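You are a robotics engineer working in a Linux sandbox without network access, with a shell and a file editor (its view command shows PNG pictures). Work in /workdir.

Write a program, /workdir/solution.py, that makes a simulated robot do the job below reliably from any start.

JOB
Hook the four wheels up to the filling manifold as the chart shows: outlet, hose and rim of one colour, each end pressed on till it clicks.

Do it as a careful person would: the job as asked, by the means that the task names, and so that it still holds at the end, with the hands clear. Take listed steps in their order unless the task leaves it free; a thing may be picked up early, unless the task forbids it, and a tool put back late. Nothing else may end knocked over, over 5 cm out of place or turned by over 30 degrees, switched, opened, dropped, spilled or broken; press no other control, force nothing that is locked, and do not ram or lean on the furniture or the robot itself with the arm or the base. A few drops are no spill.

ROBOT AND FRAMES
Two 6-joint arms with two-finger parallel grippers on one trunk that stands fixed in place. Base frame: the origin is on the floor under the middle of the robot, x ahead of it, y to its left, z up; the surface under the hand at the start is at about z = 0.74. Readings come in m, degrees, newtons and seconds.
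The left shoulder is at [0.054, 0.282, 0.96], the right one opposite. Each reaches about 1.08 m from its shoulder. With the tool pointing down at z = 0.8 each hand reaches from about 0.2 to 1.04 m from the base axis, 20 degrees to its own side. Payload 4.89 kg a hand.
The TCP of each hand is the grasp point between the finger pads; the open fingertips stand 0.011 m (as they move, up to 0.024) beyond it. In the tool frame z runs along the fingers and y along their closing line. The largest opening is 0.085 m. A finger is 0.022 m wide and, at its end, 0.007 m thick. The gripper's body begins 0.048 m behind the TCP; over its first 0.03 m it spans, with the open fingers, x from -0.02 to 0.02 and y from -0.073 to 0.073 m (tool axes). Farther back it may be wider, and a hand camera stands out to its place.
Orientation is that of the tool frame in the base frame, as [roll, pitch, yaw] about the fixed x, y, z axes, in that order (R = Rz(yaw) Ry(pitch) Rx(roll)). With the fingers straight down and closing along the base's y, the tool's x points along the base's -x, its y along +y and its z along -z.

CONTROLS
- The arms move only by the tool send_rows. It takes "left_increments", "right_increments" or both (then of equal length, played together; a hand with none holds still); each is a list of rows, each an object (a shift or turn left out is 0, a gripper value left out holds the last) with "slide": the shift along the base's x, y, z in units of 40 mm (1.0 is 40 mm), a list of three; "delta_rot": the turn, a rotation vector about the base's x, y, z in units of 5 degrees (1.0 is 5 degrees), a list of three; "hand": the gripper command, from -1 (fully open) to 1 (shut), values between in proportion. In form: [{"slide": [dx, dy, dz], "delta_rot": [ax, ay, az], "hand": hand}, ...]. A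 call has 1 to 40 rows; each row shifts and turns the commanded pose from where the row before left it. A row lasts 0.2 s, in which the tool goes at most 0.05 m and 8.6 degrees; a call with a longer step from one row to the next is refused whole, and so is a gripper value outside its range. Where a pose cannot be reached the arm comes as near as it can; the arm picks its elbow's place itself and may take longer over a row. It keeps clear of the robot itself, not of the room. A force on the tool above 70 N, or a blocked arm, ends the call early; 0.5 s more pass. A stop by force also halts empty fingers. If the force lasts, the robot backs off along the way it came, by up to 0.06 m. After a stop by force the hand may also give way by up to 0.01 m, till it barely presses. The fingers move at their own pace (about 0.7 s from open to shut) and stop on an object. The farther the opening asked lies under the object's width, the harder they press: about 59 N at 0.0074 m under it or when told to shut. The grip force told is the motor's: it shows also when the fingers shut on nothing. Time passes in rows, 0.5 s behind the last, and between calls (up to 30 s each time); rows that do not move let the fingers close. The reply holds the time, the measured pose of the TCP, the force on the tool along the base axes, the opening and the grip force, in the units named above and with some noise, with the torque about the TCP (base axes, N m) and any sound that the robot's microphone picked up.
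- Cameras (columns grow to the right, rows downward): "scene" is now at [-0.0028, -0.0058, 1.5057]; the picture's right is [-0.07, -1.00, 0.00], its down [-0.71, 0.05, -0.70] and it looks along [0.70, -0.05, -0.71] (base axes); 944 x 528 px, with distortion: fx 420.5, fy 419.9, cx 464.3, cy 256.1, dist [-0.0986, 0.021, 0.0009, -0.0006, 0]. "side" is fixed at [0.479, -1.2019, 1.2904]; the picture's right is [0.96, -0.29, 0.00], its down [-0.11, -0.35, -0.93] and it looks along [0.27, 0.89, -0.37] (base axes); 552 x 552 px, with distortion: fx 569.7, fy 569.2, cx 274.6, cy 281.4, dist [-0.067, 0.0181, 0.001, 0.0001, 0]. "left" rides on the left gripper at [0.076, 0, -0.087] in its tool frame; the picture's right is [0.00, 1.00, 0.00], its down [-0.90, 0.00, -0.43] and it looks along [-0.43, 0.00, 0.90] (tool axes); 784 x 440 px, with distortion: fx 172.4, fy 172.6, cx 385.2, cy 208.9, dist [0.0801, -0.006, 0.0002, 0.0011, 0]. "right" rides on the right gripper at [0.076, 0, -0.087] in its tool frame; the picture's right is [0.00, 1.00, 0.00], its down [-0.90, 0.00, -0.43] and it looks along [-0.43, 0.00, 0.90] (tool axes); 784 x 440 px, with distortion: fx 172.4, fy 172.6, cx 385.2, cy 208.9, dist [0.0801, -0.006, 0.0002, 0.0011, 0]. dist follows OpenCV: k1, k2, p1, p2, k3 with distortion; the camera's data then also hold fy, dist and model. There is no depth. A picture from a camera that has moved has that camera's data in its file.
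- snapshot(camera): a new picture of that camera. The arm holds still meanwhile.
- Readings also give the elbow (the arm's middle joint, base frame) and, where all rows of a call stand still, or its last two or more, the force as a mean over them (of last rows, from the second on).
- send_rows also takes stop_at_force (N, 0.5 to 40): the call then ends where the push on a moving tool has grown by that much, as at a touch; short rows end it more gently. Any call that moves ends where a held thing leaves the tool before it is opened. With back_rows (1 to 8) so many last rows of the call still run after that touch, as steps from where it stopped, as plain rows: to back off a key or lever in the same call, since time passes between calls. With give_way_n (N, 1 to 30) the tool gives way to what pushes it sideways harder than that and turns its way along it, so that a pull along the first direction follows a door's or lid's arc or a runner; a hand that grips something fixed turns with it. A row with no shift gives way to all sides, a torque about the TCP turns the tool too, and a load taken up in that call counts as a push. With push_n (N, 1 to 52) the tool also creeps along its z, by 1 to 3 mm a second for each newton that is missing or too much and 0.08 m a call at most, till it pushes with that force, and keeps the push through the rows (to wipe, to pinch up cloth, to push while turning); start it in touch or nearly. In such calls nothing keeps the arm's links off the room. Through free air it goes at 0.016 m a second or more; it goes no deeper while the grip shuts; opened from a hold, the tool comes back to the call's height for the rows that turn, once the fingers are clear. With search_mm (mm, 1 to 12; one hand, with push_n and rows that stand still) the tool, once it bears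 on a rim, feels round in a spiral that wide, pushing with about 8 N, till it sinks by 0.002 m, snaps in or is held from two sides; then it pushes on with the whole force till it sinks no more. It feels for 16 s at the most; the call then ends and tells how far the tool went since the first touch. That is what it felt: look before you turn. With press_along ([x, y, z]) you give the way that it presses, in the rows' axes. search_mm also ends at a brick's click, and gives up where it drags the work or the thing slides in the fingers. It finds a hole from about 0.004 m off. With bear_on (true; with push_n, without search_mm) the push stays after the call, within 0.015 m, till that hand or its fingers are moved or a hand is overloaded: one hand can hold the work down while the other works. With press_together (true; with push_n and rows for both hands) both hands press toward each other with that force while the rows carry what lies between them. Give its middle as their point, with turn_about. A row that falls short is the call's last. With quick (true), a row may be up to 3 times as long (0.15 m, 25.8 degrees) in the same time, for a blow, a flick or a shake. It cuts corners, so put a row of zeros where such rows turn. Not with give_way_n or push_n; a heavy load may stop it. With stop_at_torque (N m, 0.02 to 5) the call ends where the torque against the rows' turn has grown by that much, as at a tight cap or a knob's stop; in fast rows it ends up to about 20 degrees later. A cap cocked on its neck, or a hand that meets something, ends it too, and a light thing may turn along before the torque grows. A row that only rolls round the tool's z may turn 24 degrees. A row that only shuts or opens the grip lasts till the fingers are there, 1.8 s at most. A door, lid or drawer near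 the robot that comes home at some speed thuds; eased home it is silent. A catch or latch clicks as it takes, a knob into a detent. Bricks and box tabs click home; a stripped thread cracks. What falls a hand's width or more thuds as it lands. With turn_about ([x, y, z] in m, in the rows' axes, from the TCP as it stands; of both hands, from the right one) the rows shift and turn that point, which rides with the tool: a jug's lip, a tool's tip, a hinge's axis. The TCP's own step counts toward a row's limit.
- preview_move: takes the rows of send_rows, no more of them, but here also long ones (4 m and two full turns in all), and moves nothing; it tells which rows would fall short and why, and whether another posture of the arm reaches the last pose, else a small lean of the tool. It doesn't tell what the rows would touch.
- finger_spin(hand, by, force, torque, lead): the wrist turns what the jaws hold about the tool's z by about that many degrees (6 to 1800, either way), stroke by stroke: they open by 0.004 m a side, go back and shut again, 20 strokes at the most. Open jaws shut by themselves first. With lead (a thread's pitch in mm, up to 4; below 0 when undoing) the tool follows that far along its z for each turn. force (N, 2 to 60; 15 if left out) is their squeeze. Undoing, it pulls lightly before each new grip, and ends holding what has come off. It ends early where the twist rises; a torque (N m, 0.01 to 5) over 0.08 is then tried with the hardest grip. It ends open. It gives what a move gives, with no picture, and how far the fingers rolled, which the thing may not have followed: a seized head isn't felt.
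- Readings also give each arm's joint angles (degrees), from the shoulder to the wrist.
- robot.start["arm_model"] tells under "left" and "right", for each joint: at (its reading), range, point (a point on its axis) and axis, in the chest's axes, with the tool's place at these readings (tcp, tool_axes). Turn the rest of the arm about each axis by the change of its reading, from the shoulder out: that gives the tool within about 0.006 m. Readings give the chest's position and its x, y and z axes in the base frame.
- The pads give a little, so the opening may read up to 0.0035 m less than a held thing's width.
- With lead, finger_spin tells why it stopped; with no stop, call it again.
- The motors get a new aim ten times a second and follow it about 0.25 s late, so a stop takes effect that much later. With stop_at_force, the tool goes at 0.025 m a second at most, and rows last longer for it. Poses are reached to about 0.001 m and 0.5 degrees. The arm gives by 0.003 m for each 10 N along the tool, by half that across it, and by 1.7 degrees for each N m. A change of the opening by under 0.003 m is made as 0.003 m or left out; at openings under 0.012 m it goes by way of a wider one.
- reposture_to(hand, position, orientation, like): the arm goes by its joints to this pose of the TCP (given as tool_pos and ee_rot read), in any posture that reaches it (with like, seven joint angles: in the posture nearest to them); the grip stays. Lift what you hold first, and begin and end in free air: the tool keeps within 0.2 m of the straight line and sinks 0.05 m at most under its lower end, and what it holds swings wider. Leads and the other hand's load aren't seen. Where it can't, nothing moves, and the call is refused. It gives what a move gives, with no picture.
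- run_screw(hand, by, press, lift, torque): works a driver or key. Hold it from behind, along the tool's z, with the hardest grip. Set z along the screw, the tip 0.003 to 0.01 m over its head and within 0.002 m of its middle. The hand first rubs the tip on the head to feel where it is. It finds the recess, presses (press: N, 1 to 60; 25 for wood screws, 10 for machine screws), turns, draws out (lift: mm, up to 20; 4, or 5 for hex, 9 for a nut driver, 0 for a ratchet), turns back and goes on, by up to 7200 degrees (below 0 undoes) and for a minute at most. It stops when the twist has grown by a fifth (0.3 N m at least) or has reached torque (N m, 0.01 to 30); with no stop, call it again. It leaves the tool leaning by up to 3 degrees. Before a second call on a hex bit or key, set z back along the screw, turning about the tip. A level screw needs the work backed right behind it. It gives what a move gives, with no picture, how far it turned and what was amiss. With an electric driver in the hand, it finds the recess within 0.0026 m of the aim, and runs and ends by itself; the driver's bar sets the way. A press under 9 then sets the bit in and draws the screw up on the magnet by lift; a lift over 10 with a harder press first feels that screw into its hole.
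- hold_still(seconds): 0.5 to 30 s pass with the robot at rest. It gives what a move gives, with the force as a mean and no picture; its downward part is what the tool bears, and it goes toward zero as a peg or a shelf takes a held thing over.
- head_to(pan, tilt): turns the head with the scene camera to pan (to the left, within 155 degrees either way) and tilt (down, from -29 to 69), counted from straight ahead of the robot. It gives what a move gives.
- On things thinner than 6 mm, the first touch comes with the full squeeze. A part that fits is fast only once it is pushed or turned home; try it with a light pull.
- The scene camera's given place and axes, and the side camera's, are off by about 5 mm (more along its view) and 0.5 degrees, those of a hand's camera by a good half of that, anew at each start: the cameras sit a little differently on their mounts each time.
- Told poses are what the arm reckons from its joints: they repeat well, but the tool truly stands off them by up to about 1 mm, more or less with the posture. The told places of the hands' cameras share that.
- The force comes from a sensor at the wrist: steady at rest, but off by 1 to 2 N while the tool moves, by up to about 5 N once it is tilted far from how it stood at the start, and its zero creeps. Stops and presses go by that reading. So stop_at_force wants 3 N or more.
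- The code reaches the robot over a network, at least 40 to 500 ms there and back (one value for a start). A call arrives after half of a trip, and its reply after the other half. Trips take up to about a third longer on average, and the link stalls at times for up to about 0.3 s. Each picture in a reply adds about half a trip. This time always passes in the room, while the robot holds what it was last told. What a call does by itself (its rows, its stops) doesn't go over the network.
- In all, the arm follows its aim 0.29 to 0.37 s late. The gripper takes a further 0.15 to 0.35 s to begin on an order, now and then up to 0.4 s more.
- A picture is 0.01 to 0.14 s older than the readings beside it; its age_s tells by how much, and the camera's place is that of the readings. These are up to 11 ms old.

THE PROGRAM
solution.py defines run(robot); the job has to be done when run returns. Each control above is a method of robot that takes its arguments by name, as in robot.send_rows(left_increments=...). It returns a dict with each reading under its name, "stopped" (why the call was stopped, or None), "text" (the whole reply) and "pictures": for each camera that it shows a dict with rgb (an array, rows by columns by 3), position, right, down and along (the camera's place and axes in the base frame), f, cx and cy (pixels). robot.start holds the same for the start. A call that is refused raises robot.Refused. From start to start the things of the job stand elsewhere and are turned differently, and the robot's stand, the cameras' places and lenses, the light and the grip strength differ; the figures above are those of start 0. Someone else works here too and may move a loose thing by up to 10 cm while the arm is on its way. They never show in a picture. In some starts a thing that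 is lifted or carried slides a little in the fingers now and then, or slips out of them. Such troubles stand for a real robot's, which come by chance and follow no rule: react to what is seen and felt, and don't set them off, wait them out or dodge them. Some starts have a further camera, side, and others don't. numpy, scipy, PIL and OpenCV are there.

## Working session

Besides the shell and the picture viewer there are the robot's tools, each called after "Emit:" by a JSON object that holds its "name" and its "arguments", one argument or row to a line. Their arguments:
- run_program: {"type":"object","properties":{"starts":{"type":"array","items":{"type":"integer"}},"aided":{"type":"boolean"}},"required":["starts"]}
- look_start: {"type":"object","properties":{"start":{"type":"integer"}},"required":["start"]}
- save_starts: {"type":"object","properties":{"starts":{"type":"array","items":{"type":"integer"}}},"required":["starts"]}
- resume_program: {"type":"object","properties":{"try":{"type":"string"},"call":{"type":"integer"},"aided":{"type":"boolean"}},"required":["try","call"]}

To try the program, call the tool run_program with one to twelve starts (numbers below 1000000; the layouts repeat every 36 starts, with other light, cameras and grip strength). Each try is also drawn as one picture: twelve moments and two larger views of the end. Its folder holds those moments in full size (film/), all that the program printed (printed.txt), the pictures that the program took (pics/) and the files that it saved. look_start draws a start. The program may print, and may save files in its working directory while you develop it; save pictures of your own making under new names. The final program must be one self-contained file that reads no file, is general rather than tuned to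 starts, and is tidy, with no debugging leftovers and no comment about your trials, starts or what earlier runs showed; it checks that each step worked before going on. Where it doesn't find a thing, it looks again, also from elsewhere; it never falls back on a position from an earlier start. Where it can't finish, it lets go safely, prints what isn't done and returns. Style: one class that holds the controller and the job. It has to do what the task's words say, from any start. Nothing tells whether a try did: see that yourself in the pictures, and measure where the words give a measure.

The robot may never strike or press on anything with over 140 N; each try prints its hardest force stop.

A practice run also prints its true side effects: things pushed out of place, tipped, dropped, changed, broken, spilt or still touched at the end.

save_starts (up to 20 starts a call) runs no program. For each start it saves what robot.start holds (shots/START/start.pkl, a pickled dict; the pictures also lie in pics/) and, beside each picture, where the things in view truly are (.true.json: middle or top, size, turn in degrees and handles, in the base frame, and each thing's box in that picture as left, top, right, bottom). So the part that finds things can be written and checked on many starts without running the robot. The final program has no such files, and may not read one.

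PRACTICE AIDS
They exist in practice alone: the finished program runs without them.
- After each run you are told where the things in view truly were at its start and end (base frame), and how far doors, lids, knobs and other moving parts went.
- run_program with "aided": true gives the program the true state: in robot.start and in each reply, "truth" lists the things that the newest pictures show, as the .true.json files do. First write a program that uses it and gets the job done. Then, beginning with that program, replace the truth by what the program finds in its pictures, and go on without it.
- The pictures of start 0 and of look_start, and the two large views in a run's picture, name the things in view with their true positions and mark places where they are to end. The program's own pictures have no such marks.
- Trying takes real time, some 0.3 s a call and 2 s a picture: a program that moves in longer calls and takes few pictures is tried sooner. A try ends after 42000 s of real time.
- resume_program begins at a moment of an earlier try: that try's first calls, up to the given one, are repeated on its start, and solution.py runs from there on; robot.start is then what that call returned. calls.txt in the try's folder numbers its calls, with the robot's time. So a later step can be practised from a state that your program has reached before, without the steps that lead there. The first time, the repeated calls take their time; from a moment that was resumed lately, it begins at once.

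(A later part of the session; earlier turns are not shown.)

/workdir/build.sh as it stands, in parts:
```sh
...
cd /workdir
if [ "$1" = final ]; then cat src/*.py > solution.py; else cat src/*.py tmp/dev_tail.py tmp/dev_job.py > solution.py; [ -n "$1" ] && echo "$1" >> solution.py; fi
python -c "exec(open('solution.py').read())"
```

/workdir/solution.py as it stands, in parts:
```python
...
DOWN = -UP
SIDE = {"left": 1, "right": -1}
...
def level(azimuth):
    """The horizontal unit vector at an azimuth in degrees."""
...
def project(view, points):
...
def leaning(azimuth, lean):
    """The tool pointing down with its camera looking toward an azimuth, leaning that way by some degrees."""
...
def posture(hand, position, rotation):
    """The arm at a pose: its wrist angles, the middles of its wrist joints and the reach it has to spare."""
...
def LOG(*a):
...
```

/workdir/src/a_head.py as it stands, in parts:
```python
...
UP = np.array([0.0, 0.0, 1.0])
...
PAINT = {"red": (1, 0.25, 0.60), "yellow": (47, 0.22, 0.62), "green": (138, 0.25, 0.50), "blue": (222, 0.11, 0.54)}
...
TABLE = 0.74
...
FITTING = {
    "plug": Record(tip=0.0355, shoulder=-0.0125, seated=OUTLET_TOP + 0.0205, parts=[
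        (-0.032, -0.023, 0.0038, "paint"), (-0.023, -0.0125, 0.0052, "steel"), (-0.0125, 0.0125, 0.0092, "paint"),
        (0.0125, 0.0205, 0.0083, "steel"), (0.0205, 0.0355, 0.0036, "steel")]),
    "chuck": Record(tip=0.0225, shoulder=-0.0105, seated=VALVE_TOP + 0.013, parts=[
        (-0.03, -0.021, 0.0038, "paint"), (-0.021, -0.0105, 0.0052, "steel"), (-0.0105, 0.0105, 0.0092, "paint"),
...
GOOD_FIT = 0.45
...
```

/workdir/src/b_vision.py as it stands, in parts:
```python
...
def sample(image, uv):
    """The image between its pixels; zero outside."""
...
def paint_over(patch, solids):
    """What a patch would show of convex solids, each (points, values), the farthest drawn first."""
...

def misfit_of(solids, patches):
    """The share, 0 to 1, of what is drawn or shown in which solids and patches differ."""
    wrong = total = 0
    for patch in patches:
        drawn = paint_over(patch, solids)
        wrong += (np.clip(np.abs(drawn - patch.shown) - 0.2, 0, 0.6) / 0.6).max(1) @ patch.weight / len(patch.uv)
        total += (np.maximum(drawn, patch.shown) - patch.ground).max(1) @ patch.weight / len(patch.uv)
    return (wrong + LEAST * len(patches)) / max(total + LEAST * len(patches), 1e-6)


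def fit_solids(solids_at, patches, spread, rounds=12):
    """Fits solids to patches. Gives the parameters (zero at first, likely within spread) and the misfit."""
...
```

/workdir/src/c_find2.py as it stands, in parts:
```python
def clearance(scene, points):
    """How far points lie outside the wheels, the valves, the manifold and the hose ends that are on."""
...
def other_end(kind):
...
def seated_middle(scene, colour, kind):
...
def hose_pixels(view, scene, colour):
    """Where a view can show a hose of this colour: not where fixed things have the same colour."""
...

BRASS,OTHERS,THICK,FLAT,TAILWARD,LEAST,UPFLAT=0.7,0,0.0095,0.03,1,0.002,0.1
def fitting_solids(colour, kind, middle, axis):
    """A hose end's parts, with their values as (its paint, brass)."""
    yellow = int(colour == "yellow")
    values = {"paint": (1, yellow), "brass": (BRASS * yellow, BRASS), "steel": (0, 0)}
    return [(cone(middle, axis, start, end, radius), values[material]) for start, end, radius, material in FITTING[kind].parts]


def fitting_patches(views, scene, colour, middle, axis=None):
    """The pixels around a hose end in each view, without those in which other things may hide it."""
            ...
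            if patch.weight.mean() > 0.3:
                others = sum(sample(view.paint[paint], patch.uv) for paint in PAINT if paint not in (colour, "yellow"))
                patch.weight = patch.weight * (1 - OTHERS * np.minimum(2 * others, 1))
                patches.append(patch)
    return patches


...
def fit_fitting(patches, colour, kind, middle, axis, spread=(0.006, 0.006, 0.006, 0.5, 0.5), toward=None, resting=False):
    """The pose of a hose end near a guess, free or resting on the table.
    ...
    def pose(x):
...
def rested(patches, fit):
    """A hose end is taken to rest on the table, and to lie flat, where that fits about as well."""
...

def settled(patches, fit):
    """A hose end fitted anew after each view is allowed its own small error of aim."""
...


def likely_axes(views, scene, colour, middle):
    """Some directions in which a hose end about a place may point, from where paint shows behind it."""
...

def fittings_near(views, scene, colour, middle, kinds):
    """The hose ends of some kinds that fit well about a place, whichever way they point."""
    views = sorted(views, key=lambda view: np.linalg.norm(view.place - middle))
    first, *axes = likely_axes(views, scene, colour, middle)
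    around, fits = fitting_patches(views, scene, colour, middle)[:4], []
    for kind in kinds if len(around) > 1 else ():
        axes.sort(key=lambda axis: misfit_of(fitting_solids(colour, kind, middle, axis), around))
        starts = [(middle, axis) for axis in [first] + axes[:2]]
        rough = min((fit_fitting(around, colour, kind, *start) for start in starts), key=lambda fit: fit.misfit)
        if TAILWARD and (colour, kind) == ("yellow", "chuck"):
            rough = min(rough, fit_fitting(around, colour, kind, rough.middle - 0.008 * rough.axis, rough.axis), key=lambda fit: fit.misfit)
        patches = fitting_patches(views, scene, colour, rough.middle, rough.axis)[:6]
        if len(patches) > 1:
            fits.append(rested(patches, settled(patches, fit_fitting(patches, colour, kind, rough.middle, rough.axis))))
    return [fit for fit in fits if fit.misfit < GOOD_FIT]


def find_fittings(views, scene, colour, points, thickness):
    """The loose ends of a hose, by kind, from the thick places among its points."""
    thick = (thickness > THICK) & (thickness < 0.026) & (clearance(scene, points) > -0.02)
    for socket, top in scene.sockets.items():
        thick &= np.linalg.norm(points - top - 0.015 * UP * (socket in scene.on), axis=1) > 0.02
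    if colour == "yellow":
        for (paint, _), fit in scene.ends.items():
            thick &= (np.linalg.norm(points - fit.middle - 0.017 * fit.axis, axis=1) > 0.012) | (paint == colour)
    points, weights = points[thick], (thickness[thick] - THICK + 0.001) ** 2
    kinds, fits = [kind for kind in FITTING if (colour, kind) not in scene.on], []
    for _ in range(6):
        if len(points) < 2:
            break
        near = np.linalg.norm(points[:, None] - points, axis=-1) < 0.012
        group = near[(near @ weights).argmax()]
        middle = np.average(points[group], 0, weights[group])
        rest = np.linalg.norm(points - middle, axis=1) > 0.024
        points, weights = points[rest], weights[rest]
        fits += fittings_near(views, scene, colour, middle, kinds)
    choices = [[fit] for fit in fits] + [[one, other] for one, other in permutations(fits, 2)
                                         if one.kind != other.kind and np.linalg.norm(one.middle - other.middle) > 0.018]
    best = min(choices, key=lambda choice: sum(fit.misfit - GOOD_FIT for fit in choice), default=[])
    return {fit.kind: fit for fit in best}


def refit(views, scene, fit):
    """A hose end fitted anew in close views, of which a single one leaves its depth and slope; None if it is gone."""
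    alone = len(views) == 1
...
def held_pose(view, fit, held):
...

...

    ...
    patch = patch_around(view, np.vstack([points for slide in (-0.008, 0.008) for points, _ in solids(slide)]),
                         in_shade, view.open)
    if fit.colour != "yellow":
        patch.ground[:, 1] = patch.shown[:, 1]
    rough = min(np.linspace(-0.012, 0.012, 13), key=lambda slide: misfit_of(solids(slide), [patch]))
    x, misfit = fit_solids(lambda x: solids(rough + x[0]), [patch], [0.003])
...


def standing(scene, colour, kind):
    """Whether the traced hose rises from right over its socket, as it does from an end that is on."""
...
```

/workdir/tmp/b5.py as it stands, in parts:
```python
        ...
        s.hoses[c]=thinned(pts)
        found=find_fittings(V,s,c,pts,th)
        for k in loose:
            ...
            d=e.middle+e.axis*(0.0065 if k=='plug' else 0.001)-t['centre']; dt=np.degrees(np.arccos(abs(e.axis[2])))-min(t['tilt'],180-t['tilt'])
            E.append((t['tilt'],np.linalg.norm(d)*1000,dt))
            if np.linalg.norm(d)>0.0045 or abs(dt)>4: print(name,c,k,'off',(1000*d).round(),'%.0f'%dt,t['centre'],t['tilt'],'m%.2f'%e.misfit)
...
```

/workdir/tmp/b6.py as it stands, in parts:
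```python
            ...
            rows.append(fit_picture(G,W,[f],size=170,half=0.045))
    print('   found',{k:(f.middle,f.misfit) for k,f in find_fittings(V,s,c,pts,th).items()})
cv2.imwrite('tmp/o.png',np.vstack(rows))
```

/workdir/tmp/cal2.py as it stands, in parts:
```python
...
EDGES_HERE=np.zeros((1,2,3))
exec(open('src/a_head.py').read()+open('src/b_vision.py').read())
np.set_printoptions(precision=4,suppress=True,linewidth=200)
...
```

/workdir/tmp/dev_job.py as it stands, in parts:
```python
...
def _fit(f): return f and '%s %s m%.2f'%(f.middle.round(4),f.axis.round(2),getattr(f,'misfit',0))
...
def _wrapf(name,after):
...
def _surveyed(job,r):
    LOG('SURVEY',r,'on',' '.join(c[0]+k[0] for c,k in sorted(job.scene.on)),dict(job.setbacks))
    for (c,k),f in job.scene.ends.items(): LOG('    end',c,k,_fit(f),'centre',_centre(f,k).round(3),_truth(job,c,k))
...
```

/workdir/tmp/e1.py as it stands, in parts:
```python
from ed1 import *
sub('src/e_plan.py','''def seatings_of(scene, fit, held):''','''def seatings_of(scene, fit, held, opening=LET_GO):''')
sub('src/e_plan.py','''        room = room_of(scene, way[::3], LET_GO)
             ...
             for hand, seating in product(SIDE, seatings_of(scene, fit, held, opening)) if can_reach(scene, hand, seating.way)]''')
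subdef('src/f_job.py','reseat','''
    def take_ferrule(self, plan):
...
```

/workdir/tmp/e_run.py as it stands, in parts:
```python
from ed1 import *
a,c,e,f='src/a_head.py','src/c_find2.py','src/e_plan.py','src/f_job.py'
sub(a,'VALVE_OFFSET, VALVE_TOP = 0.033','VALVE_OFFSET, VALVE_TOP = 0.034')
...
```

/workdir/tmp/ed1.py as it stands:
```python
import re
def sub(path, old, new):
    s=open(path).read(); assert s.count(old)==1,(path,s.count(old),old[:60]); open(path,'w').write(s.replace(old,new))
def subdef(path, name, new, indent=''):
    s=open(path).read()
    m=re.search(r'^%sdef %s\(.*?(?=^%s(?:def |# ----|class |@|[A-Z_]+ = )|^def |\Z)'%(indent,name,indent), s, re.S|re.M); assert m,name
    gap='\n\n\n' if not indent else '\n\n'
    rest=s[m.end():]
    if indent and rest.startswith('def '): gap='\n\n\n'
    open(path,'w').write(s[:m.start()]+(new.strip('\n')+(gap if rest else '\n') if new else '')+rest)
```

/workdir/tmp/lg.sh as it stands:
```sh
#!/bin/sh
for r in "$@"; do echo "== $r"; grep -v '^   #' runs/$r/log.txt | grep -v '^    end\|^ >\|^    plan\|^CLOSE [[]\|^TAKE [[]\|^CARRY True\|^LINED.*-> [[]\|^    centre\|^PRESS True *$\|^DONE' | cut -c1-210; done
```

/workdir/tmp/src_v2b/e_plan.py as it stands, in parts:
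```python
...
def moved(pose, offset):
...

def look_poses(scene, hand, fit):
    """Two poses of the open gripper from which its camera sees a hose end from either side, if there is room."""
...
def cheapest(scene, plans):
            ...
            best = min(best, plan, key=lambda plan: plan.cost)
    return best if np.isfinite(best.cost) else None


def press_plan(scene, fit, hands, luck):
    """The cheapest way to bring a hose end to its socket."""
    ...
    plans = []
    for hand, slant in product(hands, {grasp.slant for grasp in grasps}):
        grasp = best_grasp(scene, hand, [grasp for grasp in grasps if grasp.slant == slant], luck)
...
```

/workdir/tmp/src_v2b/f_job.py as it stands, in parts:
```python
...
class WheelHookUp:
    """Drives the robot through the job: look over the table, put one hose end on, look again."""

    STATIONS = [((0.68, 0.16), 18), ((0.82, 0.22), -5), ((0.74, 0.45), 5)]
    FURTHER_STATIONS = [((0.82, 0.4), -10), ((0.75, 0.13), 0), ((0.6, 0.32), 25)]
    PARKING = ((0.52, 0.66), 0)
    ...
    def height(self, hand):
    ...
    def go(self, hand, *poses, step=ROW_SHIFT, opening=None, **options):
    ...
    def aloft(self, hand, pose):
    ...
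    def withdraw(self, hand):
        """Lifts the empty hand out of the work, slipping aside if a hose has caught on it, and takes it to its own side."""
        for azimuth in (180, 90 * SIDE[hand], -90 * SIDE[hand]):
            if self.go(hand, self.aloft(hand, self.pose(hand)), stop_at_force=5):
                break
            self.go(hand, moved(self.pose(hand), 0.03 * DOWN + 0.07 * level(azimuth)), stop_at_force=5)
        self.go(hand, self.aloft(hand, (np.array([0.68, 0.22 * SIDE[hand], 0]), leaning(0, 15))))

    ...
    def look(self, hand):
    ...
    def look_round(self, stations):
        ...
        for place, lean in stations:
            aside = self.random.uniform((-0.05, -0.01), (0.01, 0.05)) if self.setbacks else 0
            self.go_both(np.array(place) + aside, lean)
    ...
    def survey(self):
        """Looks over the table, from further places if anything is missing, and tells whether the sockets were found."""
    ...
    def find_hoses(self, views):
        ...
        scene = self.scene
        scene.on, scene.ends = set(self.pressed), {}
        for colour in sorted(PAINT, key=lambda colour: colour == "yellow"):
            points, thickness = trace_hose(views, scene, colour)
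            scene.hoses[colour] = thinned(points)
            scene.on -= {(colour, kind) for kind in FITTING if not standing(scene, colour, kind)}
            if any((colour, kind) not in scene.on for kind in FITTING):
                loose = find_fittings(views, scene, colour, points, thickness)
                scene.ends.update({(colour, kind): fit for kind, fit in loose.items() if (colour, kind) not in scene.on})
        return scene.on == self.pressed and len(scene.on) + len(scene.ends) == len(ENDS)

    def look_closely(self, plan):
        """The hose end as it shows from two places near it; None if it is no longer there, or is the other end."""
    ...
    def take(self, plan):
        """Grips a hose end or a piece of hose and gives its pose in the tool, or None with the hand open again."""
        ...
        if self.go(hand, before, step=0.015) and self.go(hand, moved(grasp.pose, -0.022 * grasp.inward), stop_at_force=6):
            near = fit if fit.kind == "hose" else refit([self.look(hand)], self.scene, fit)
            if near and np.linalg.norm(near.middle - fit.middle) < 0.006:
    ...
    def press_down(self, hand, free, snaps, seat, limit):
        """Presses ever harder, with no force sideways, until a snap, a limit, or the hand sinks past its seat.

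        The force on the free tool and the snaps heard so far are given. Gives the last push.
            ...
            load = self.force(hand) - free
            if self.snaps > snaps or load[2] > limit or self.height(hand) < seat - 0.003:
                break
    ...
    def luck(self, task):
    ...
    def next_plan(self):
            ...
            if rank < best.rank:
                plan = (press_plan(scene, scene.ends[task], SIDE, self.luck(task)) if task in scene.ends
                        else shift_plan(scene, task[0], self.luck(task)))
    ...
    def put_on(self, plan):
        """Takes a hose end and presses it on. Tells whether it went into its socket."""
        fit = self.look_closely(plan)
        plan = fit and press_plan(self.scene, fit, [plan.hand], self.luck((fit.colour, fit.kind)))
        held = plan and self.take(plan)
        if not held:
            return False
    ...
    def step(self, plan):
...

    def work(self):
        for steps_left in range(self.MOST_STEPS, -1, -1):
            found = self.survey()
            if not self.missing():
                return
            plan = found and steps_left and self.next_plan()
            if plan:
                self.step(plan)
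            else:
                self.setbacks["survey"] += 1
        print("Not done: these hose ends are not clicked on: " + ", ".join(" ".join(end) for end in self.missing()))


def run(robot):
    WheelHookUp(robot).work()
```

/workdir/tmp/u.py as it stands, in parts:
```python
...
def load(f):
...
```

```bash
cd /workdir && cat > tmp/e.py <<'EOF'
from ed1 import *
p='src/c_find2.py'
subdef('src/b_vision.py','misfit_of','''
def misfit_of(solids, patches):
    """The share, 0 to 1, of what is drawn or shown in which solids and patches differ, in all but the worst patches."""
    shares = []
    for patch in patches:
        drawn = paint_over(patch, solids)
        wrong = (np.clip(np.abs(drawn - patch.shown) - 0.2, 0, 0.6) / 0.6).max(1) @ patch.weight
        total = (np.maximum(drawn, patch.shown) - patch.ground).max(1) @ patch.weight
        shares.append((wrong + 5) / (total + 5))
    return np.mean(sorted(shares)[:len(shares) - len(shares) // 3])
''')
sub(p,'BRASS,OTHERS,THICK,FLAT,TAILWARD,LEAST,UPFLAT=0.7,0,0.0095,0.03,1,0.002,0.1\n','')
sub(p,'(BRASS * yellow, BRASS)','(0.7 * yellow, 0.7)')
sub(p,'''                others = sum(sample(view.paint[paint], patch.uv) for paint in PAINT if paint not in (colour, "yellow"))
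                patch.weight = patch.weight * (1 - OTHERS * np.minimum(2 * others, 1))
''','')
subdef(p,'fittings_near','''
def fittings_near(views, scene, colour, middle, kinds):
    """The hose ends of some kinds that fit well about a place, whichever way they point."""
    views = sorted(views, key=lambda view: np.linalg.norm(view.place - middle))
    first, *axes = likely_axes(views, scene, colour, middle)
    around, fits = fitting_patches(views, scene, colour, middle)[:4], []
    for kind in kinds if len(around) > 1 else ():
        axes.sort(key=lambda axis: misfit_of(fitting_solids(colour, kind, middle, axis), around))
        rough = best_fit(fit_fitting(around, colour, kind, middle, axis) for axis in [first] + axes[:2])
        if (colour, kind) == ("yellow", "chuck"):
            rough = best_fit([rough, fit_fitting(around, colour, kind, rough.middle - 0.008 * rough.axis, rough.axis)])
        patches = fitting_patches(views, scene, colour, rough.middle, rough.axis)[:7]
        patches.sort(key=lambda patch: misfit_of(fitting_solids(colour, kind, rough.middle, rough.axis), [patch]))
        if len(patches) > 1 and rough.misfit < GOOD_FIT + 0.2:
            clear = patches[:len(patches) - len(patches) // 4]
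            fit = rested(clear, settled(clear, fit_fitting(clear, colour, kind, rough.middle, rough.axis)))
            fit.misfit = misfit_of(fitting_solids(colour, kind, fit.middle, fit.axis), patches)
            fits.append(fit)
    return [fit for fit in fits if fit.misfit < GOOD_FIT]
''')
sub(p,'def settled(','''def best_fit(fits):
    return min(fits, key=lambda fit: fit.misfit)


def settled(''')
subdef(p,'find_fittings','''
def find_fittings(views, scene, colour, points, thickness):
    """The loose ends of a hose, by kind, from the thick places among its points, the low ones first."""
    thick = (thickness > 0.0095) & (thickness < 0.026) & (clearance(scene, points) > -0.02)
    for socket, top in scene.sockets.items():
        thick &= np.linalg.norm(points - top - 0.015 * UP * (socket in scene.on), axis=1) > 0.02
    if colour == "yellow":
        for (paint, _), fit in scene.ends.items():
            thick &= (np.linalg.norm(points - fit.middle - 0.017 * fit.axis, axis=1) > 0.012) | (paint == colour)
    points = points[thick]
    weights = (thickness[thick] - 0.0085) ** 2 * np.where(points[:, 2] < TABLE + 0.035, 1, 0.05)
    kinds, fits, best = [kind for kind in FITTING if (colour, kind) not in scene.on], [], []
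    for _ in range(8):
        if len(points) < 2 or sum(fit.misfit < GOOD_FIT - 0.1 for fit in best) == len(kinds):
            break
        near = np.linalg.norm(points[:, None] - points, axis=-1) < 0.012
        group = near[(near @ weights).argmax()]
        middle = np.average(points[group], 0, weights[group])
        rest = np.linalg.norm(points - middle, axis=1) > 0.024
        points, weights = points[rest], weights[rest]
        fits += fittings_near(views, scene, colour, middle, kinds)
        pairs = [pair for pair in permutations(fits, 2)
                 if pair[0].kind != pair[1].kind and np.linalg.norm(pair[0].middle - pair[1].middle) > 0.018]
        best = min([[fit] for fit in fits] + pairs, default=[],
                   key=lambda choice: sum(fit.misfit - GOOD_FIT for fit in choice))
    return {fit.kind: fit for fit in best}
''')
s=open('tmp/b5.py').read()
s=s.replace("E.append((t['tilt'],np.linalg.norm(d)*1000,dt))","E.append((t['tilt'],np.linalg.norm(d)*1000,dt)); MF.append((k=='chuck',e.misfit))").replace("E=[];","E=[]; MF=[];")
s+="\nMF=np.array(MF)\nfor k in (0,1): print('misfit',k,np.percentile(MF[MF[:,0]==k,1],[5,50,90,97,100]).round(2))\n"
open('tmp/b5.py','w').write(s)
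EOF
PYTHONPATH=tmp python tmp/e.py && (timeout 575 python tmp/b5.py all 2>&1 | cut -c1-150)
```

```text
012_start0_06 green chuck missed [0.713, -0.325, 0.749] 90
012_start0_09 blue chuck off [-0.  0.  1.] 5 [0.648, 0.171, 0.762] 5 m0.38
012_start17_03 yellow chuck off [-2. -5. -6.] -2 [0.704, -0.153, 0.761] 39 m0.32
012_start17_06 yellow chuck off [-1. -1. -1.] 5 [0.709, 0.228, 0.75] 85 m0.19
018_start12_14 red chuck off [ 1. -1. -2.] 20 [0.669, -0.105, 0.763] 23 m0.37
018_start15_01 blue plug off [-4.  1.  0.] -0 [1.074, -0.5, 0.749] 90 m0.27
018_start31_07 green plug missed [0.71, 0.06, 0.751] 75
018_start31_08 red plug off [ 1.  0. -1.] 6 [0.713, 0.152, 0.75] 84 m0.20
018_start31_09 red plug off [ 1. -0. -1.] 6 [0.713, 0.152, 0.75] 84 m0.19
018_start3_03 green plug off [-1.  1. -3.] 5 [0.785, 0.403, 0.752] 85 m0.28
018_start3_06 green plug off [-2.  1. -1.] -5 [0.785, 0.403, 0.752] 85 m0.16
018_start3_08 green plug off [ 1.  0. -1.] 6 [0.783, 0.394, 0.75] 84 m0.23
018_start3_09 green plug off [ 0.  0. -1.] 6 [0.783, 0.394, 0.75] 84 m0.22
018_start5_04 blue chuck off [0. 1. 1.] 10 [0.657, 0.221, 0.753] 65 m0.27
018_start6_01 red chuck missed [1.031, 0.054, 0.762] 35
flat 150 missed 1 >4deg 0 >8deg 0 >4.5mm 1 median mm 1.1 deg 0.0
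tilted 94 missed 2 >4deg 10 >8deg 2 >4.5mm 1 median mm 1.2 deg 1.2
cpu 401.46637031
misfit 0 [0.13 0.19 0.24 0.28 0.33]
misfit 1 [0.18 0.24 0.31 0.36 0.41]
```

```bash
cd /workdir && python - <<'EOF'
import pickle,numpy as np
out=pickle.load(open('tmp/b3.pkl','rb'))
for k in ('plug','chuck'):
    for ton in (True,False):
        a=np.array([o[5]-2*o[4] for o in out if o[2]==k and o[3]==ton]); print(k,ton,len(a),np.percentile(a,[0,1,5,25,50,75,95,99,100]).round(2))
print([(o[:3],round(o[4],1),round(o[5],1)) for o in out if o[3] and o[5]-2*o[4]>0])
EOF
```

```text
plug True 177 [-6.   -6.   -5.93 -5.13 -4.27 -3.34 -2.03 -0.91 -0.43]
plug False 231 [1.43 2.16 2.65 3.83 4.77 5.26 5.87 6.   6.  ]
chuck True 172 [-5.   -3.61 -3.28 -2.5  -2.   -1.    0.    0.02  0.49]
chuck False 236 [0.   0.91 1.   1.69 2.   2.   2.89 3.02 3.27]
[(('018_start0_12', 'yellow', 'chuck'), np.float32(0.0), np.float32(0.5)), (('018_start0_13', 'blue', 'chuck'), np.float32(0.0), np.float32(0.1))]
```

```bash
cd /workdir && cat > tmp/e.py <<'EOF'
from ed1 import *
p='src/c_find2.py'
subdef(p,'refit','''
def refit(view, scene, fit):
    """A hose end fitted anew in one close view, which leaves its depth and slope; None if it is gone or the other end."""
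    toward = view.place - fit.middle if abs(fit.axis[2]) > 0.4 else None
    for _ in range(2):
        patches = fitting_patches([view], scene, fit.colour, fit.middle, fit.axis)
        if not patches:
            return None
        fit = fit_fitting(patches, fit.colour, fit.kind, fit.middle, fit.axis, (0.003, 0.0001, 0.003, 0.003, 0.1), toward)
    other = fitting_solids(fit.colour, other_end(fit.kind), fit.middle, fit.axis)
    return fit if fit.misfit < min(GOOD_FIT + 0.1, misfit_of(other, patches) + 0.03) else None
''')
subdef(p,'standing','''
def is_bare(views, scene, colour, kind):
    """Whether the views show a socket without the coloured grip that would stand on it."""
    points, balance = seated_middle(scene, colour, kind) + np.array([[0], [0.005]]) * UP, 0
    for view in views:
        uv = project(view, points)
        paint = {name: np.minimum(2 * sample(image, uv), 1) for name, image in view.paint.items()}
        bare = np.maximum(1 - sum(paint.values()), 0)
        balance += np.mean(sample(hose_pixels(view, scene, colour), uv) * (bare - paint[colour]))
    return balance > 0.75
''')
sub(p,'''                         in_shade, view.open)
''','''                         in_shade, view.open)
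    if not patch:
        return None
''')
subdef('src/e_plan.py','look_poses','')
p='src/f_job.py'
subdef(p,'look_closely','','    ')
sub(p,'''    STATIONS = [((0.68, 0.16), 18), ((0.82, 0.22), -5), ((0.74, 0.45), 5)]
    FURTHER_STATIONS = [((0.82, 0.4), -10), ((0.75, 0.13), 0), ((0.6, 0.32), 25)]''',
'''    STATIONS = [((0.55, 0.22), 25), ((0.69, 0.14), 15), ((0.82, 0.22), -5), ((0.74, 0.45), 5)]
    FURTHER_STATIONS = [((0.82, 0.4), -10), ((0.77, 0.13), 0), ((0.62, 0.36), 25)]''')
sub(p,'''        scene.on, scene.ends = set(self.pressed), {}
''','''        scene.on, scene.ends = {end for end in self.pressed if not is_bare(views, scene, *end)}, {}
''')
sub(p,'''            scene.on -= {(colour, kind) for kind in FITTING if not standing(scene, colour, kind)}
            if any((colour, kind) not in scene.on for kind in FITTING):
                loose = find_fittings(views, scene, colour, points, thickness)
                scene.ends.update({(colour, kind): fit for kind, fit in loose.items() if (colour, kind) not in scene.on})
''','''            scene.ends.update({(colour, fit.kind): fit for fit in find_fittings(views, scene, colour, points, thickness)})
''')
sub('src/c_find2.py','''    return {fit.kind: fit for fit in best}''','''    return best''')
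sub('src/c_find2.py','"""The loose ends of a hose, by kind, from','"""The loose ends of a hose, from')
sub(p,'refit([self.look(hand)], self.scene, fit)','refit(self.look(hand), self.scene, fit)')
sub(p,'''        fit = self.look_closely(plan)
        plan = fit and press_plan(self.scene, fit, [plan.hand], self.luck((fit.colour, fit.kind)))
        held = plan and self.take(plan)
''','''        held = self.take(plan)
''')
sub(p,'press_plan(scene, scene.ends[task], SIDE, self.luck(task))','press_plan(scene, scene.ends[task], self.luck(task))')
sub('src/e_plan.py','def press_plan(scene, fit, hands, luck):','def press_plan(scene, fit, luck):')
sub('src/e_plan.py','product(hands, {grasp.slant for grasp in grasps})','product(SIDE, sorted({grasp.slant for grasp in grasps}))')
sub(p,'''        for azimuth in (180, 90 * SIDE[hand], -90 * SIDE[hand]):
            if self.go(hand, self.aloft(hand, self.pose(hand)), stop_at_force=5):
                break
            self.go(hand, moved(self.pose(hand), 0.03 * DOWN + 0.07 * level(azimuth)), stop_at_force=5)
''','''        for limit, azimuth in product((5, 10), (180, 90 * SIDE[hand], -90 * SIDE[hand], 0)):
            if self.go(hand, self.aloft(hand, self.pose(hand)), stop_at_force=limit):
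                break
            self.go(hand, moved(self.pose(hand), 0.03 * DOWN + 0.07 * level(azimuth)), stop_at_force=limit)
''')
sub(p,'''        """Presses ever harder, with no force sideways, until a snap, a limit, or the hand sinks past its seat.
''','''        """Presses ever harder, with no force sideways, until firmly past a snap, to a limit, or past the seat.
''')
sub(p,'if self.snaps > snaps or load[2] > limit or self.height(hand) < seat - 0.003:','if load[2] > (min(limit, 24) if self.snaps > snaps else limit) or self.height(hand) < seat - 0.003:')
subdef(p,'work','''
    def work(self):
        """Looks and acts by turns until every end is on, or until nothing more can be found to do."""
        for steps_left in range(self.MOST_STEPS, -1, -1):
            found = self.survey()
            if not self.missing():
                return
            plan = found and steps_left and self.next_plan()
            self.setbacks["survey"] = 0 if plan else self.setbacks["survey"] + 1
            if plan:
                self.step(plan)
            elif self.setbacks["survey"] > 5:
                break
        print("Not done: these hose ends are not clicked on: " + ", ".join(" ".join(end) for end in self.missing()))
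''','    ')
sub(p,'if self.setbacks else 0','if any(self.setbacks.values()) else 0')
s=open('tmp/dev_job.py').read()
s='\n'.join(l for l in s.split('\n') if 'look_closely' not in l)
s=s.replace("dict(job.setbacks))","{' '.join(k) if isinstance(k,tuple) else k:v for k,v in job.setbacks.items() if v})")
s+="_wrapf('refit',lambda r,t,v,s,f:LOG('NEAR',_fit(r),r and (1000*(r.middle-f.middle)).round(1)))\n"
open('tmp/dev_job.py','w').write(s)
for f in ('tmp/b5.py',):
    s=open(f).read().replace("found=find_fittings(V,s,c,pts,th)","found={f.kind:f for f in find_fittings(V,s,c,pts,th)}"); open(f,'w').write(s)
s=open('tmp/b6.py').read().replace("{k:(f.middle,f.misfit) for k,f in find_fittings(V,s,c,pts,th).items()}","{f.kind:(f.middle,f.misfit) for f in find_fittings(V,s,c,pts,th)}"); open('tmp/b6.py','w').write(s)
EOF
PYTHONPATH=tmp python tmp/e.py && sed -i 's/\^CLOSE \[\[\]/^NEAR [[]/' tmp/lg.sh && cat tmp/lg.sh && ./build.sh "WheelHookUp.MOST_STEPS=18" && python - <<'EOF'
exec(open('/workdir/solution.py').read())
for place,lean in WheelHookUp.STATIONS+WheelHookUp.FURTHER_STATIONS:
    for z in (1.02,1.10):
        p=(np.array([*place,z]),leaning(0,lean)); a=posture('left',*p); print(place,lean,z,a.angles.round(),round(a.spare,3),a.joints[:,:].round(2).tolist())
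EOF
```

```text
#!/bin/sh
for r in "$@"; do echo "== $r"; grep -v '^   #' runs/$r/log.txt | grep -v '^    end\|^ >\|^    plan\|^NEAR [[]\|^TAKE [[]\|^CARRY True\|^LINED.*-> [[]\|^    centre\|^PRESS True *$\|^DONE' | cut -c1-210; done
(0.55, 0.22) 25 1.02 [-9. 25.  4.  9.] 0.415 [[0.45, 0.22, 1.24], [0.36, 0.23, 1.2], [0.38, 0.36, 1.2]]
(0.55, 0.22) 25 1.1 [-9. 25.  4.  9.] 0.363 [[0.45, 0.22, 1.32], [0.36, 0.23, 1.28], [0.38, 0.36, 1.28]]
(0.69, 0.14) 15 1.02 [-14.  15.   4.  14.] 0.23 [[0.63, 0.14, 1.25], [0.53, 0.16, 1.23], [0.56, 0.29, 1.23]]
(0.69, 0.14) 15 1.1 [-14.  15.   4.  14.] 0.19 [[0.63, 0.14, 1.33], [0.53, 0.16, 1.31], [0.56, 0.29, 1.31]]
(0.82, 0.22) -5 1.02 [-5. -5. -0.  5.] 0.056 [[0.84, 0.22, 1.26], [0.74, 0.23, 1.27], [0.75, 0.35, 1.27]]
(0.82, 0.22) -5 1.1 [-5. -5. -0.  5.] 0.02 [[0.84, 0.22, 1.34], [0.74, 0.23, 1.35], [0.75, 0.35, 1.35]]
(0.74, 0.45) 5 1.02 [ 14.   5.  -1. -14.] 0.197 [[0.72, 0.45, 1.26], [0.62, 0.43, 1.25], [0.59, 0.55, 1.25]]
(0.74, 0.45) 5 1.1 [ 14.   5.  -1. -14.] 0.156 [[0.72, 0.45, 1.34], [0.62, 0.43, 1.33], [0.59, 0.55, 1.33]]
(0.82, 0.4) -10 1.02 [  8. -10.   1.  -8.] 0.056 [[0.86, 0.4, 1.26], [0.76, 0.39, 1.28], [0.75, 0.51, 1.28]]
(0.82, 0.4) -10 1.1 [  8. -10.   1.  -8.] 0.02 [[0.86, 0.4, 1.34], [0.76, 0.39, 1.36], [0.75, 0.51, 1.36]]
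(0.77, 0.13) 0 1.02 [-12.   0.   0.  12.] 0.096 [[0.77, 0.13, 1.26], [0.67, 0.15, 1.26], [0.7, 0.28, 1.26]]
(0.77, 0.13) 0 1.1 [-12.   0.   0.  12.] 0.059 [[0.77, 0.13, 1.34], [0.67, 0.15, 1.34], [0.7, 0.28, 1.34]]
(0.62, 0.36) 25 1.02 [ 9. 25. -4. -9.] 0.393 [[0.52, 0.36, 1.24], [0.43, 0.35, 1.2], [0.41, 0.47, 1.2]]
(0.62, 0.36) 25 1.1 [ 9. 25. -4. -9.] 0.344 [[0.52, 0.36, 1.32], [0.43, 0.35, 1.28], [0.41, 0.47, 1.28]]
```

Emit:
{"name": "run_program", "arguments": {
  "starts": [17,12,2,24,26,30,7,9],
  "aided": true
}}

```text
start 17: the program ran to its end; ended at 1015 s after 412 calls; force stops 0; side effects: none; picture: runs/019_start17/film.png
truly, at the start (base frame, m): red filling hose middle [0.663, 0.175, 0.744]; red hose plug middle [0.69, 0.423, 0.749], turned -179.0 degrees; red valve chuck middle [0.64, -0.065, 0.749], turned 178.0 degrees; green filling hose middle [0.686, 0.028, 0.744]; green hose plug middle [0.699, 0.277, 0.749], turned -176.0 degrees; green valve chuck middle [0.674, -0.213, 0.749], turned -179.0 degrees; yellow filling hose middle [0.745, 0.311, 0.745]; yellow hose plug middle [0.756, 0.489, 0.749], turned -177.0 degrees; yellow valve chuck middle [0.73, 0.14, 0.749], turned 180.0 degrees; blue filling hose middle [0.726, -0.111, 0.745]; blue hose plug middle [0.719, 0.068, 0.749], turned -169.0 degrees; blue valve chuck middle [0.729, -0.282, 0.749], turned -173.0 degrees; green-rimmed wheel middle [0.855, -0.215, 0.779], turned -90.0 degrees; blue-rimmed wheel middle [0.931, -0.034, 0.779], turned -90.0 degrees
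truly, at the end (base frame, m): red filling hose middle [0.825, 0.2, 0.948]; red hose plug middle [0.8, 0.125, 0.822], turned 0.0 degrees; red valve chuck middle [0.824, 0.314, 0.83], turned 71.0 degrees; green filling hose middle [0.81, -0.117, 0.951]; green hose plug middle [0.8, -0.025, 0.822], turned -56.0 degrees; green valve chuck middle [0.819, -0.215, 0.83], turned -70.0 degrees; yellow filling hose middle [0.851, 0.096, 0.914]; yellow hose plug middle [0.8, 0.075, 0.822], turned -111.0 degrees; yellow valve chuck middle [0.913, 0.149, 0.83], turned 113.0 degrees; blue filling hose middle [0.847, -0.009, 0.921]; blue hose plug middle [0.8, 0.025, 0.822], turned -111.0 degrees; blue valve chuck middle [0.897, -0.035, 0.83], turned -44.0 degrees

start 12: the program ran to its end; ended at 1338 s after 464 calls; force stops 0; side effects: none; picture: runs/019_start12/film.png
truly, at the start (base frame, m): red filling hose middle [0.806, -0.327, 0.764]; red hose plug middle [0.656, -0.202, 0.755], turned 24.0 degrees; red valve chuck middle [0.877, -0.226, 0.798], turned -153.0 degrees; green filling hose middle [0.676, -0.044, 0.744]; green hose plug middle [0.692, 0.205, 0.749], turned 173.0 degrees; green valve chuck middle [0.648, -0.284, 0.749], turned 138.0 degrees; yellow filling hose middle [0.723, 0.272, 0.745]; yellow hose plug middle [0.707, 0.45, 0.749], turned -168.0 degrees; yellow valve chuck middle [0.734, 0.101, 0.749], turned -172.0 degrees; blue filling hose middle [0.724, -0.157, 0.745]; blue hose plug middle [0.728, 0.022, 0.749], turned -173.0 degrees; blue valve chuck middle [0.717, -0.329, 0.749], turned -179.0 degrees; green-rimmed wheel middle [0.837, -0.268, 0.779], turned -90.0 degrees
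truly, at the end (base frame, m): red filling hose middle [0.794, 0.175, 0.951]; red hose plug middle [0.8, 0.075, 0.822], turned 70.0 degrees; red valve chuck middle [0.806, 0.271, 0.83], turned -75.0 degrees; green filling hose middle [0.797, -0.153, 0.953]; green hose plug middle [0.8, -0.075, 0.822], turned -56.0 degrees; green valve chuck middle [0.789, -0.237, 0.83], turned -70.0 degrees; yellow filling hose middle [0.86, 0.041, 0.913]; yellow hose plug middle [0.8, 0.025, 0.822], turned -110.0 degrees; yellow valve chuck middle [0.93, 0.092, 0.83], turned 73.0 degrees; blue filling hose middle [0.855, -0.067, 0.919]; blue hose plug middle [0.8, -0.025, 0.822], turned -110.0 degrees; blue valve chuck middle [0.916, -0.098, 0.83], turned 1.0 degrees

start 2: the program ran to its end; ended at 1263 s after 481 calls; force stops 0; side effects: fh green hose plug on the floor; fh green hose chuck on the floor; picture: runs/019_start2/film.png
truly, at the start (base frame, m): red filling hose middle [0.655, 0.009, 0.745]; red hose plug middle [0.632, 0.254, 0.749], turned -166.0 degrees; red valve chuck middle [0.636, -0.216, 0.75], turned -106.0 degrees; green filling hose middle [0.665, -0.071, 0.748]; green hose plug middle [0.624, 0.169, 0.749], turned -66.0 degrees; green valve chuck middle [0.681, -0.31, 0.749], turned -159.0 degrees; yellow filling hose middle [0.705, 0.205, 0.745]; yellow hose plug middle [0.687, 0.383, 0.749], turned -167.0 degrees; yellow valve chuck middle [0.719, 0.034, 0.749], turned -171.0 degrees; blue filling hose middle [0.739, -0.243, 0.745]; blue hose plug middle [0.731, -0.064, 0.749], turned -169.0 degrees; blue valve chuck middle [0.743, -0.414, 0.749], turned -173.0 degrees; green-rimmed wheel middle [0.855, -0.315, 0.779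], turned -90.0 degrees; red-rimmed wheel middle [0.832, 0.215, 0.779], turned -90.0 degrees
truly, at the end (base frame, m): red filling hose middle [0.795, 0.092, 0.941]; red hose plug middle [0.8, 0.025, 0.822], turned -51.0 degrees; red valve chuck middle [0.797, 0.215, 0.83], turned -128.0 degrees; green filling hose middle [0.591, -0.122, 0.009]; green hose plug middle [0.431, -0.268, 0.01], turned 115.0 degrees; green valve chuck middle [0.793, -0.135, 0.009], turned -127.0 degrees; yellow filling hose middle [0.836, 0.039, 0.866]; yellow hose plug middle [0.8, -0.025, 0.822], turned 109.0 degrees; yellow valve chuck middle [0.898, 0.045, 0.83], turned 70.0 degrees; blue filling hose middle [0.845, -0.098, 0.918]; blue hose plug middle [0.8, -0.075, 0.822], turned 100.0 degrees; blue valve chuck middle [0.894, -0.146, 0.83], turned -102.0 degrees
Not done: these hose ends are not clicked on: green plug, green chuck

start 24: the program ran to its end; ended at 1895 s after 644 calls; force stops 0; side effects: none; picture: runs/019_start24/film.png
truly, at the start (base frame, m): red filling hose middle [0.759, 0.185, 0.768]; red hose plug middle [0.675, 0.404, 0.749], turned -171.0 degrees; red valve chuck middle [0.94, 0.054, 0.791], turned 72.0 degrees; green filling hose middle [0.649, -0.134, 0.744]; green hose plug middle [0.692, 0.108, 0.749], turned 171.0 degrees; green valve chuck middle [0.645, -0.373, 0.749], turned -179.0 degrees; yellow filling hose middle [0.715, 0.203, 0.745]; yellow hose plug middle [0.705, 0.382, 0.749], turned -170.0 degrees; yellow valve chuck middle [0.72, 0.032, 0.749], turned -174.0 degrees; blue filling hose middle [0.734, -0.272, 0.745]; blue hose plug middle [0.728, -0.093, 0.749], turned -170.0 degrees; blue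 valve chuck middle [0.736, -0.443, 0.749], turned -173.0 degrees; green-rimmed wheel middle [0.855, -0.265, 0.779], turned -90.0 degrees; red-rimmed wheel middle [0.855, 0.265, 0.779], turned -90.0 degrees; yellow-rimmed wheel middle [0.926, 0.087, 0.779], turned -89.0 degrees
truly, at the end (base frame, m): red filling hose middle [0.86, -0.064, 0.892]; red hose plug middle [0.8, 0.074, 0.822], turned 129.0 degrees; red valve chuck middle [0.83, -0.141, 0.76], turned 117.0 degrees; green filling hose middle [0.837, -0.104, 0.921]; green hose plug middle [0.8, -0.074, 0.822], turned -1.0 degrees; green valve chuck middle [0.802, -0.213, 0.831], turned -106.0 degrees; yellow filling hose middle [0.852, 0.024, 0.905]; yellow hose plug middle [0.8, 0.025, 0.822], turned -119.0 degrees; yellow valve chuck middle [0.891, 0.086, 0.83], turned 14.0 degrees; blue filling hose middle [0.834, -0.029, 0.916]; blue hose plug middle [0.8, -0.025, 0.823], turned -21.0 degrees; blue valve chuck middle [0.878, -0.084, 0.831], turned -112.0 degrees
Not done: these hose ends are not clicked on: red chuck

start 26: the program ran to its end; ended at 1196 s after 446 calls; force stops 0; side effects: none; picture: runs/019_start26/film.png
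truly, at the start (base frame, m): red filling hose middle [0.674, -0.016, 0.744]; red hose plug middle [0.652, 0.232, 0.749], turned -179.0 degrees; red valve chuck middle [0.71, -0.256, 0.749], turned -175.0 degrees; green filling hose middle [0.911, -0.316, 0.746]; green hose plug middle [1.127, -0.428, 0.749], turned 55.0 degrees; green valve chuck middle [0.678, -0.294, 0.75], turned -170.0 degrees; yellow filling hose middle [0.745, 0.176, 0.745]; yellow hose plug middle [0.762, 0.354, 0.749], turned -178.0 degrees; yellow valve chuck middle [0.726, 0.006, 0.749], turned 178.0 degrees; blue filling hose middle [0.751, -0.267, 0.745]; blue hose plug middle [0.747, -0.088, 0.749], turned -176.0 degrees; blue valve chuck middle [0.748, -0.439, 0.749], turned -177.0 degrees; red-rimmed wheel middle [0.855, 0.165, 0.779], turned -90.0 degrees; green-rimmed wheel middle [0.868, -0.367, 0.779], turned -90.0 degrees
truly, at the end (base frame, m): red filling hose middle [0.808, 0.064, 0.949]; red hose plug middle [0.8, -0.025, 0.822], turned -110.0 degrees; red valve chuck middle [0.82, 0.165, 0.83], turned 71.0 degrees; green filling hose middle [0.83, -0.244, 0.945]; green hose plug middle [0.8, -0.175, 0.822], turned 80.0 degrees; green valve chuck middle [0.831, -0.367, 0.83], turned -160.0 degrees; yellow filling hose middle [0.861, -0.048, 0.918]; yellow hose plug middle [0.8, -0.075, 0.822], turned 49.0 degrees; yellow valve chuck middle [0.927, -0.019, 0.831], turned -35.0 degrees; blue filling hose middle [0.89, -0.141, 0.894]; blue hose plug middle [0.8, -0.125, 0.822], turned 76.0 degrees; blue valve chuck middle [0.908, -0.191, 0.83], turned -80.0 degrees

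start 30: the program ran to its end; ended at 1135 s after 460 calls; force stops 0; side effects: none; picture: runs/019_start30/film.png
truly, at the start (base frame, m): red filling hose middle [0.66, 0.007, 0.744]; red hose plug middle [0.684, 0.255, 0.749], turned 179.0 degrees; red valve chuck middle [0.64, -0.234, 0.749], turned 178.0 degrees; green filling hose middle [0.714, -0.118, 0.756]; green hose plug middle [0.797, 0.109, 0.789], turned 152.0 degrees; green valve chuck middle [0.695, -0.354, 0.749], turned -150.0 degrees; yellow filling hose middle [0.723, 0.268, 0.745]; yellow hose plug middle [0.703, 0.446, 0.749], turned -167.0 degrees; yellow valve chuck middle [0.737, 0.097, 0.749], turned -171.0 degrees; blue filling hose middle [0.748, -0.237, 0.745]; blue hose plug middle [0.725, -0.059, 0.749], turned -163.0 degrees; blue valve chuck middle [0.766, -0.407, 0.749], turned -168.0 degrees; green-rimmed wheel middle [0.874, -0.27, 0.779], turned -90.0 degrees; red-rimmed wheel middle [0.85, 0.27, 0.779], turned -92.0 degrees; blue-rimmed wheel middle [0.95, -0.098, 0.779], turned -90.0 degrees; yellow-rimmed wheel middle [0.928, 0.088, 0.779], turned -91.0 degrees
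truly, at the end (base frame, m): red filling hose middle [0.738, 0.157, 0.925]; red hose plug middle [0.799, 0.075, 0.822], turned -110.0 degrees; red valve chuck middle [0.799, 0.268, 0.831], turned 52.0 degrees; green filling hose middle [0.82, -0.161, 0.95]; green hose plug middle [0.801, -0.075, 0.822], turned 1.0 degrees; green valve chuck middle [0.829, -0.266, 0.83], turned -69.0 degrees; yellow filling hose middle [0.881, 0.071, 0.827]; yellow hose plug middle [0.814, 0.175, 0.754], turned 150.0 degrees; yellow valve chuck middle [0.892, 0.089, 0.83], turned 80.0 degrees; blue filling hose middle [0.858, -0.065, 0.919]; blue hose plug middle [0.8, -0.025, 0.822], turned -90.0 degrees; blue valve chuck middle [0.916, -0.098, 0.83], turned -66.0 degrees
Not done: these hose ends are not clicked on: yellow plug

start 7: the program ran to its end; ended at 1086 s after 392 calls; force stops 0; side effects: none; picture: runs/019_start7/film.png
truly, at the start (base frame, m): red filling hose middle [0.643, 0.025, 0.744]; red hose plug middle [0.641, 0.274, 0.749], turned -172.0 degrees; red valve chuck middle [0.648, -0.217, 0.749], turned -176.0 degrees; green filling hose middle [0.693, -0.144, 0.744]; green hose plug middle [0.69, 0.105, 0.749], turned -172.0 degrees; green valve chuck middle [0.697, -0.386, 0.749], turned -175.0 degrees; yellow filling hose middle [0.719, 0.199, 0.745]; yellow hose plug middle [0.716, 0.378, 0.749], turned -172.0 degrees; yellow valve chuck middle [0.719, 0.027, 0.749], turned -176.0 degrees; blue filling hose middle [0.77, -0.235, 0.745]; blue hose plug middle [0.739, -0.059, 0.749], turned -160.0 degrees; blue valve chuck middle [0.808, -0.402, 0.749], turned -165.0 degrees; red-rimmed wheel middle [0.863, 0.268, 0.779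], turned -90.0 degrees; green-rimmed wheel middle [0.85, -0.27, 0.781], turned -87.0 degrees
truly, at the end (base frame, m): red filling hose middle [0.811, 0.161, 0.951]; red hose plug middle [0.8, 0.075, 0.822], turned 11.0 degrees; red valve chuck middle [0.828, 0.268, 0.83], turned 71.0 degrees; green filling hose middle [0.806, -0.153, 0.952]; green hose plug middle [0.8, -0.075, 0.822], turned 1.0 degrees; green valve chuck middle [0.81, -0.241, 0.83], turned -60.0 degrees; yellow filling hose middle [0.842, 0.079, 0.915]; yellow hose plug middle [0.8, 0.025, 0.822], turned 110.0 degrees; yellow valve chuck middle [0.906, 0.095, 0.831], turned 90.0 degrees; blue filling hose middle [0.86, -0.043, 0.916]; blue hose plug middle [0.8, -0.025, 0.822], turned 35.0 degrees; blue valve chuck middle [0.912, -0.096, 0.83], turned -89.0 degrees

start 9: the program ran to its end; ended at 1045 s after 362 calls; force stops 0; side effects: none; picture: runs/019_start9/film.png
truly, at the start (base frame, m): red filling hose middle [0.659, 0.222, 0.744]; red hose plug middle [0.687, 0.469, 0.749], turned -180.0 degrees; red valve chuck middle [0.633, -0.019, 0.749], turned 177.0 degrees; green filling hose middle [0.676, -0.097, 0.744]; green hose plug middle [0.682, 0.152, 0.749], turned -174.0 degrees; green valve chuck middle [0.671, -0.338, 0.749], turned -177.0 degrees; yellow filling hose middle [0.736, 0.255, 0.745]; yellow hose plug middle [0.737, 0.433, 0.749], turned -174.0 degrees; yellow valve chuck middle [0.731, 0.083, 0.749], turned -177.0 degrees; blue filling hose middle [0.72, -0.175, 0.745]; blue hose plug middle [0.723, 0.004, 0.749], turned -172.0 degrees; blue valve chuck middle [0.713, -0.346, 0.749], turned -176.0 degrees
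truly, at the end (base frame, m): red filling hose middle [0.83, 0.205, 0.948]; red hose plug middle [0.8, 0.125, 0.822], turned 1.0 degrees; red valve chuck middle [0.835, 0.323, 0.83], turned 72.0 degrees; green filling hose middle [0.811, -0.115, 0.951]; green hose plug middle [0.8, -0.025, 0.822], turned 0.0 degrees; green valve chuck middle [0.818, -0.214, 0.83], turned -70.0 degrees; yellow filling hose middle [0.845, 0.089, 0.915]; yellow hose plug middle [0.8, 0.075, 0.822], turned -111.0 degrees; yellow valve chuck middle [0.904, 0.141, 0.83], turned 113.0 degrees; blue filling hose middle [0.857, -0.016, 0.919]; blue hose plug middle [0.8, 0.025, 0.822], turned -110.0 degrees; blue valve chuck middle [0.916, -0.048, 0.83], turned -68.0 degrees
```

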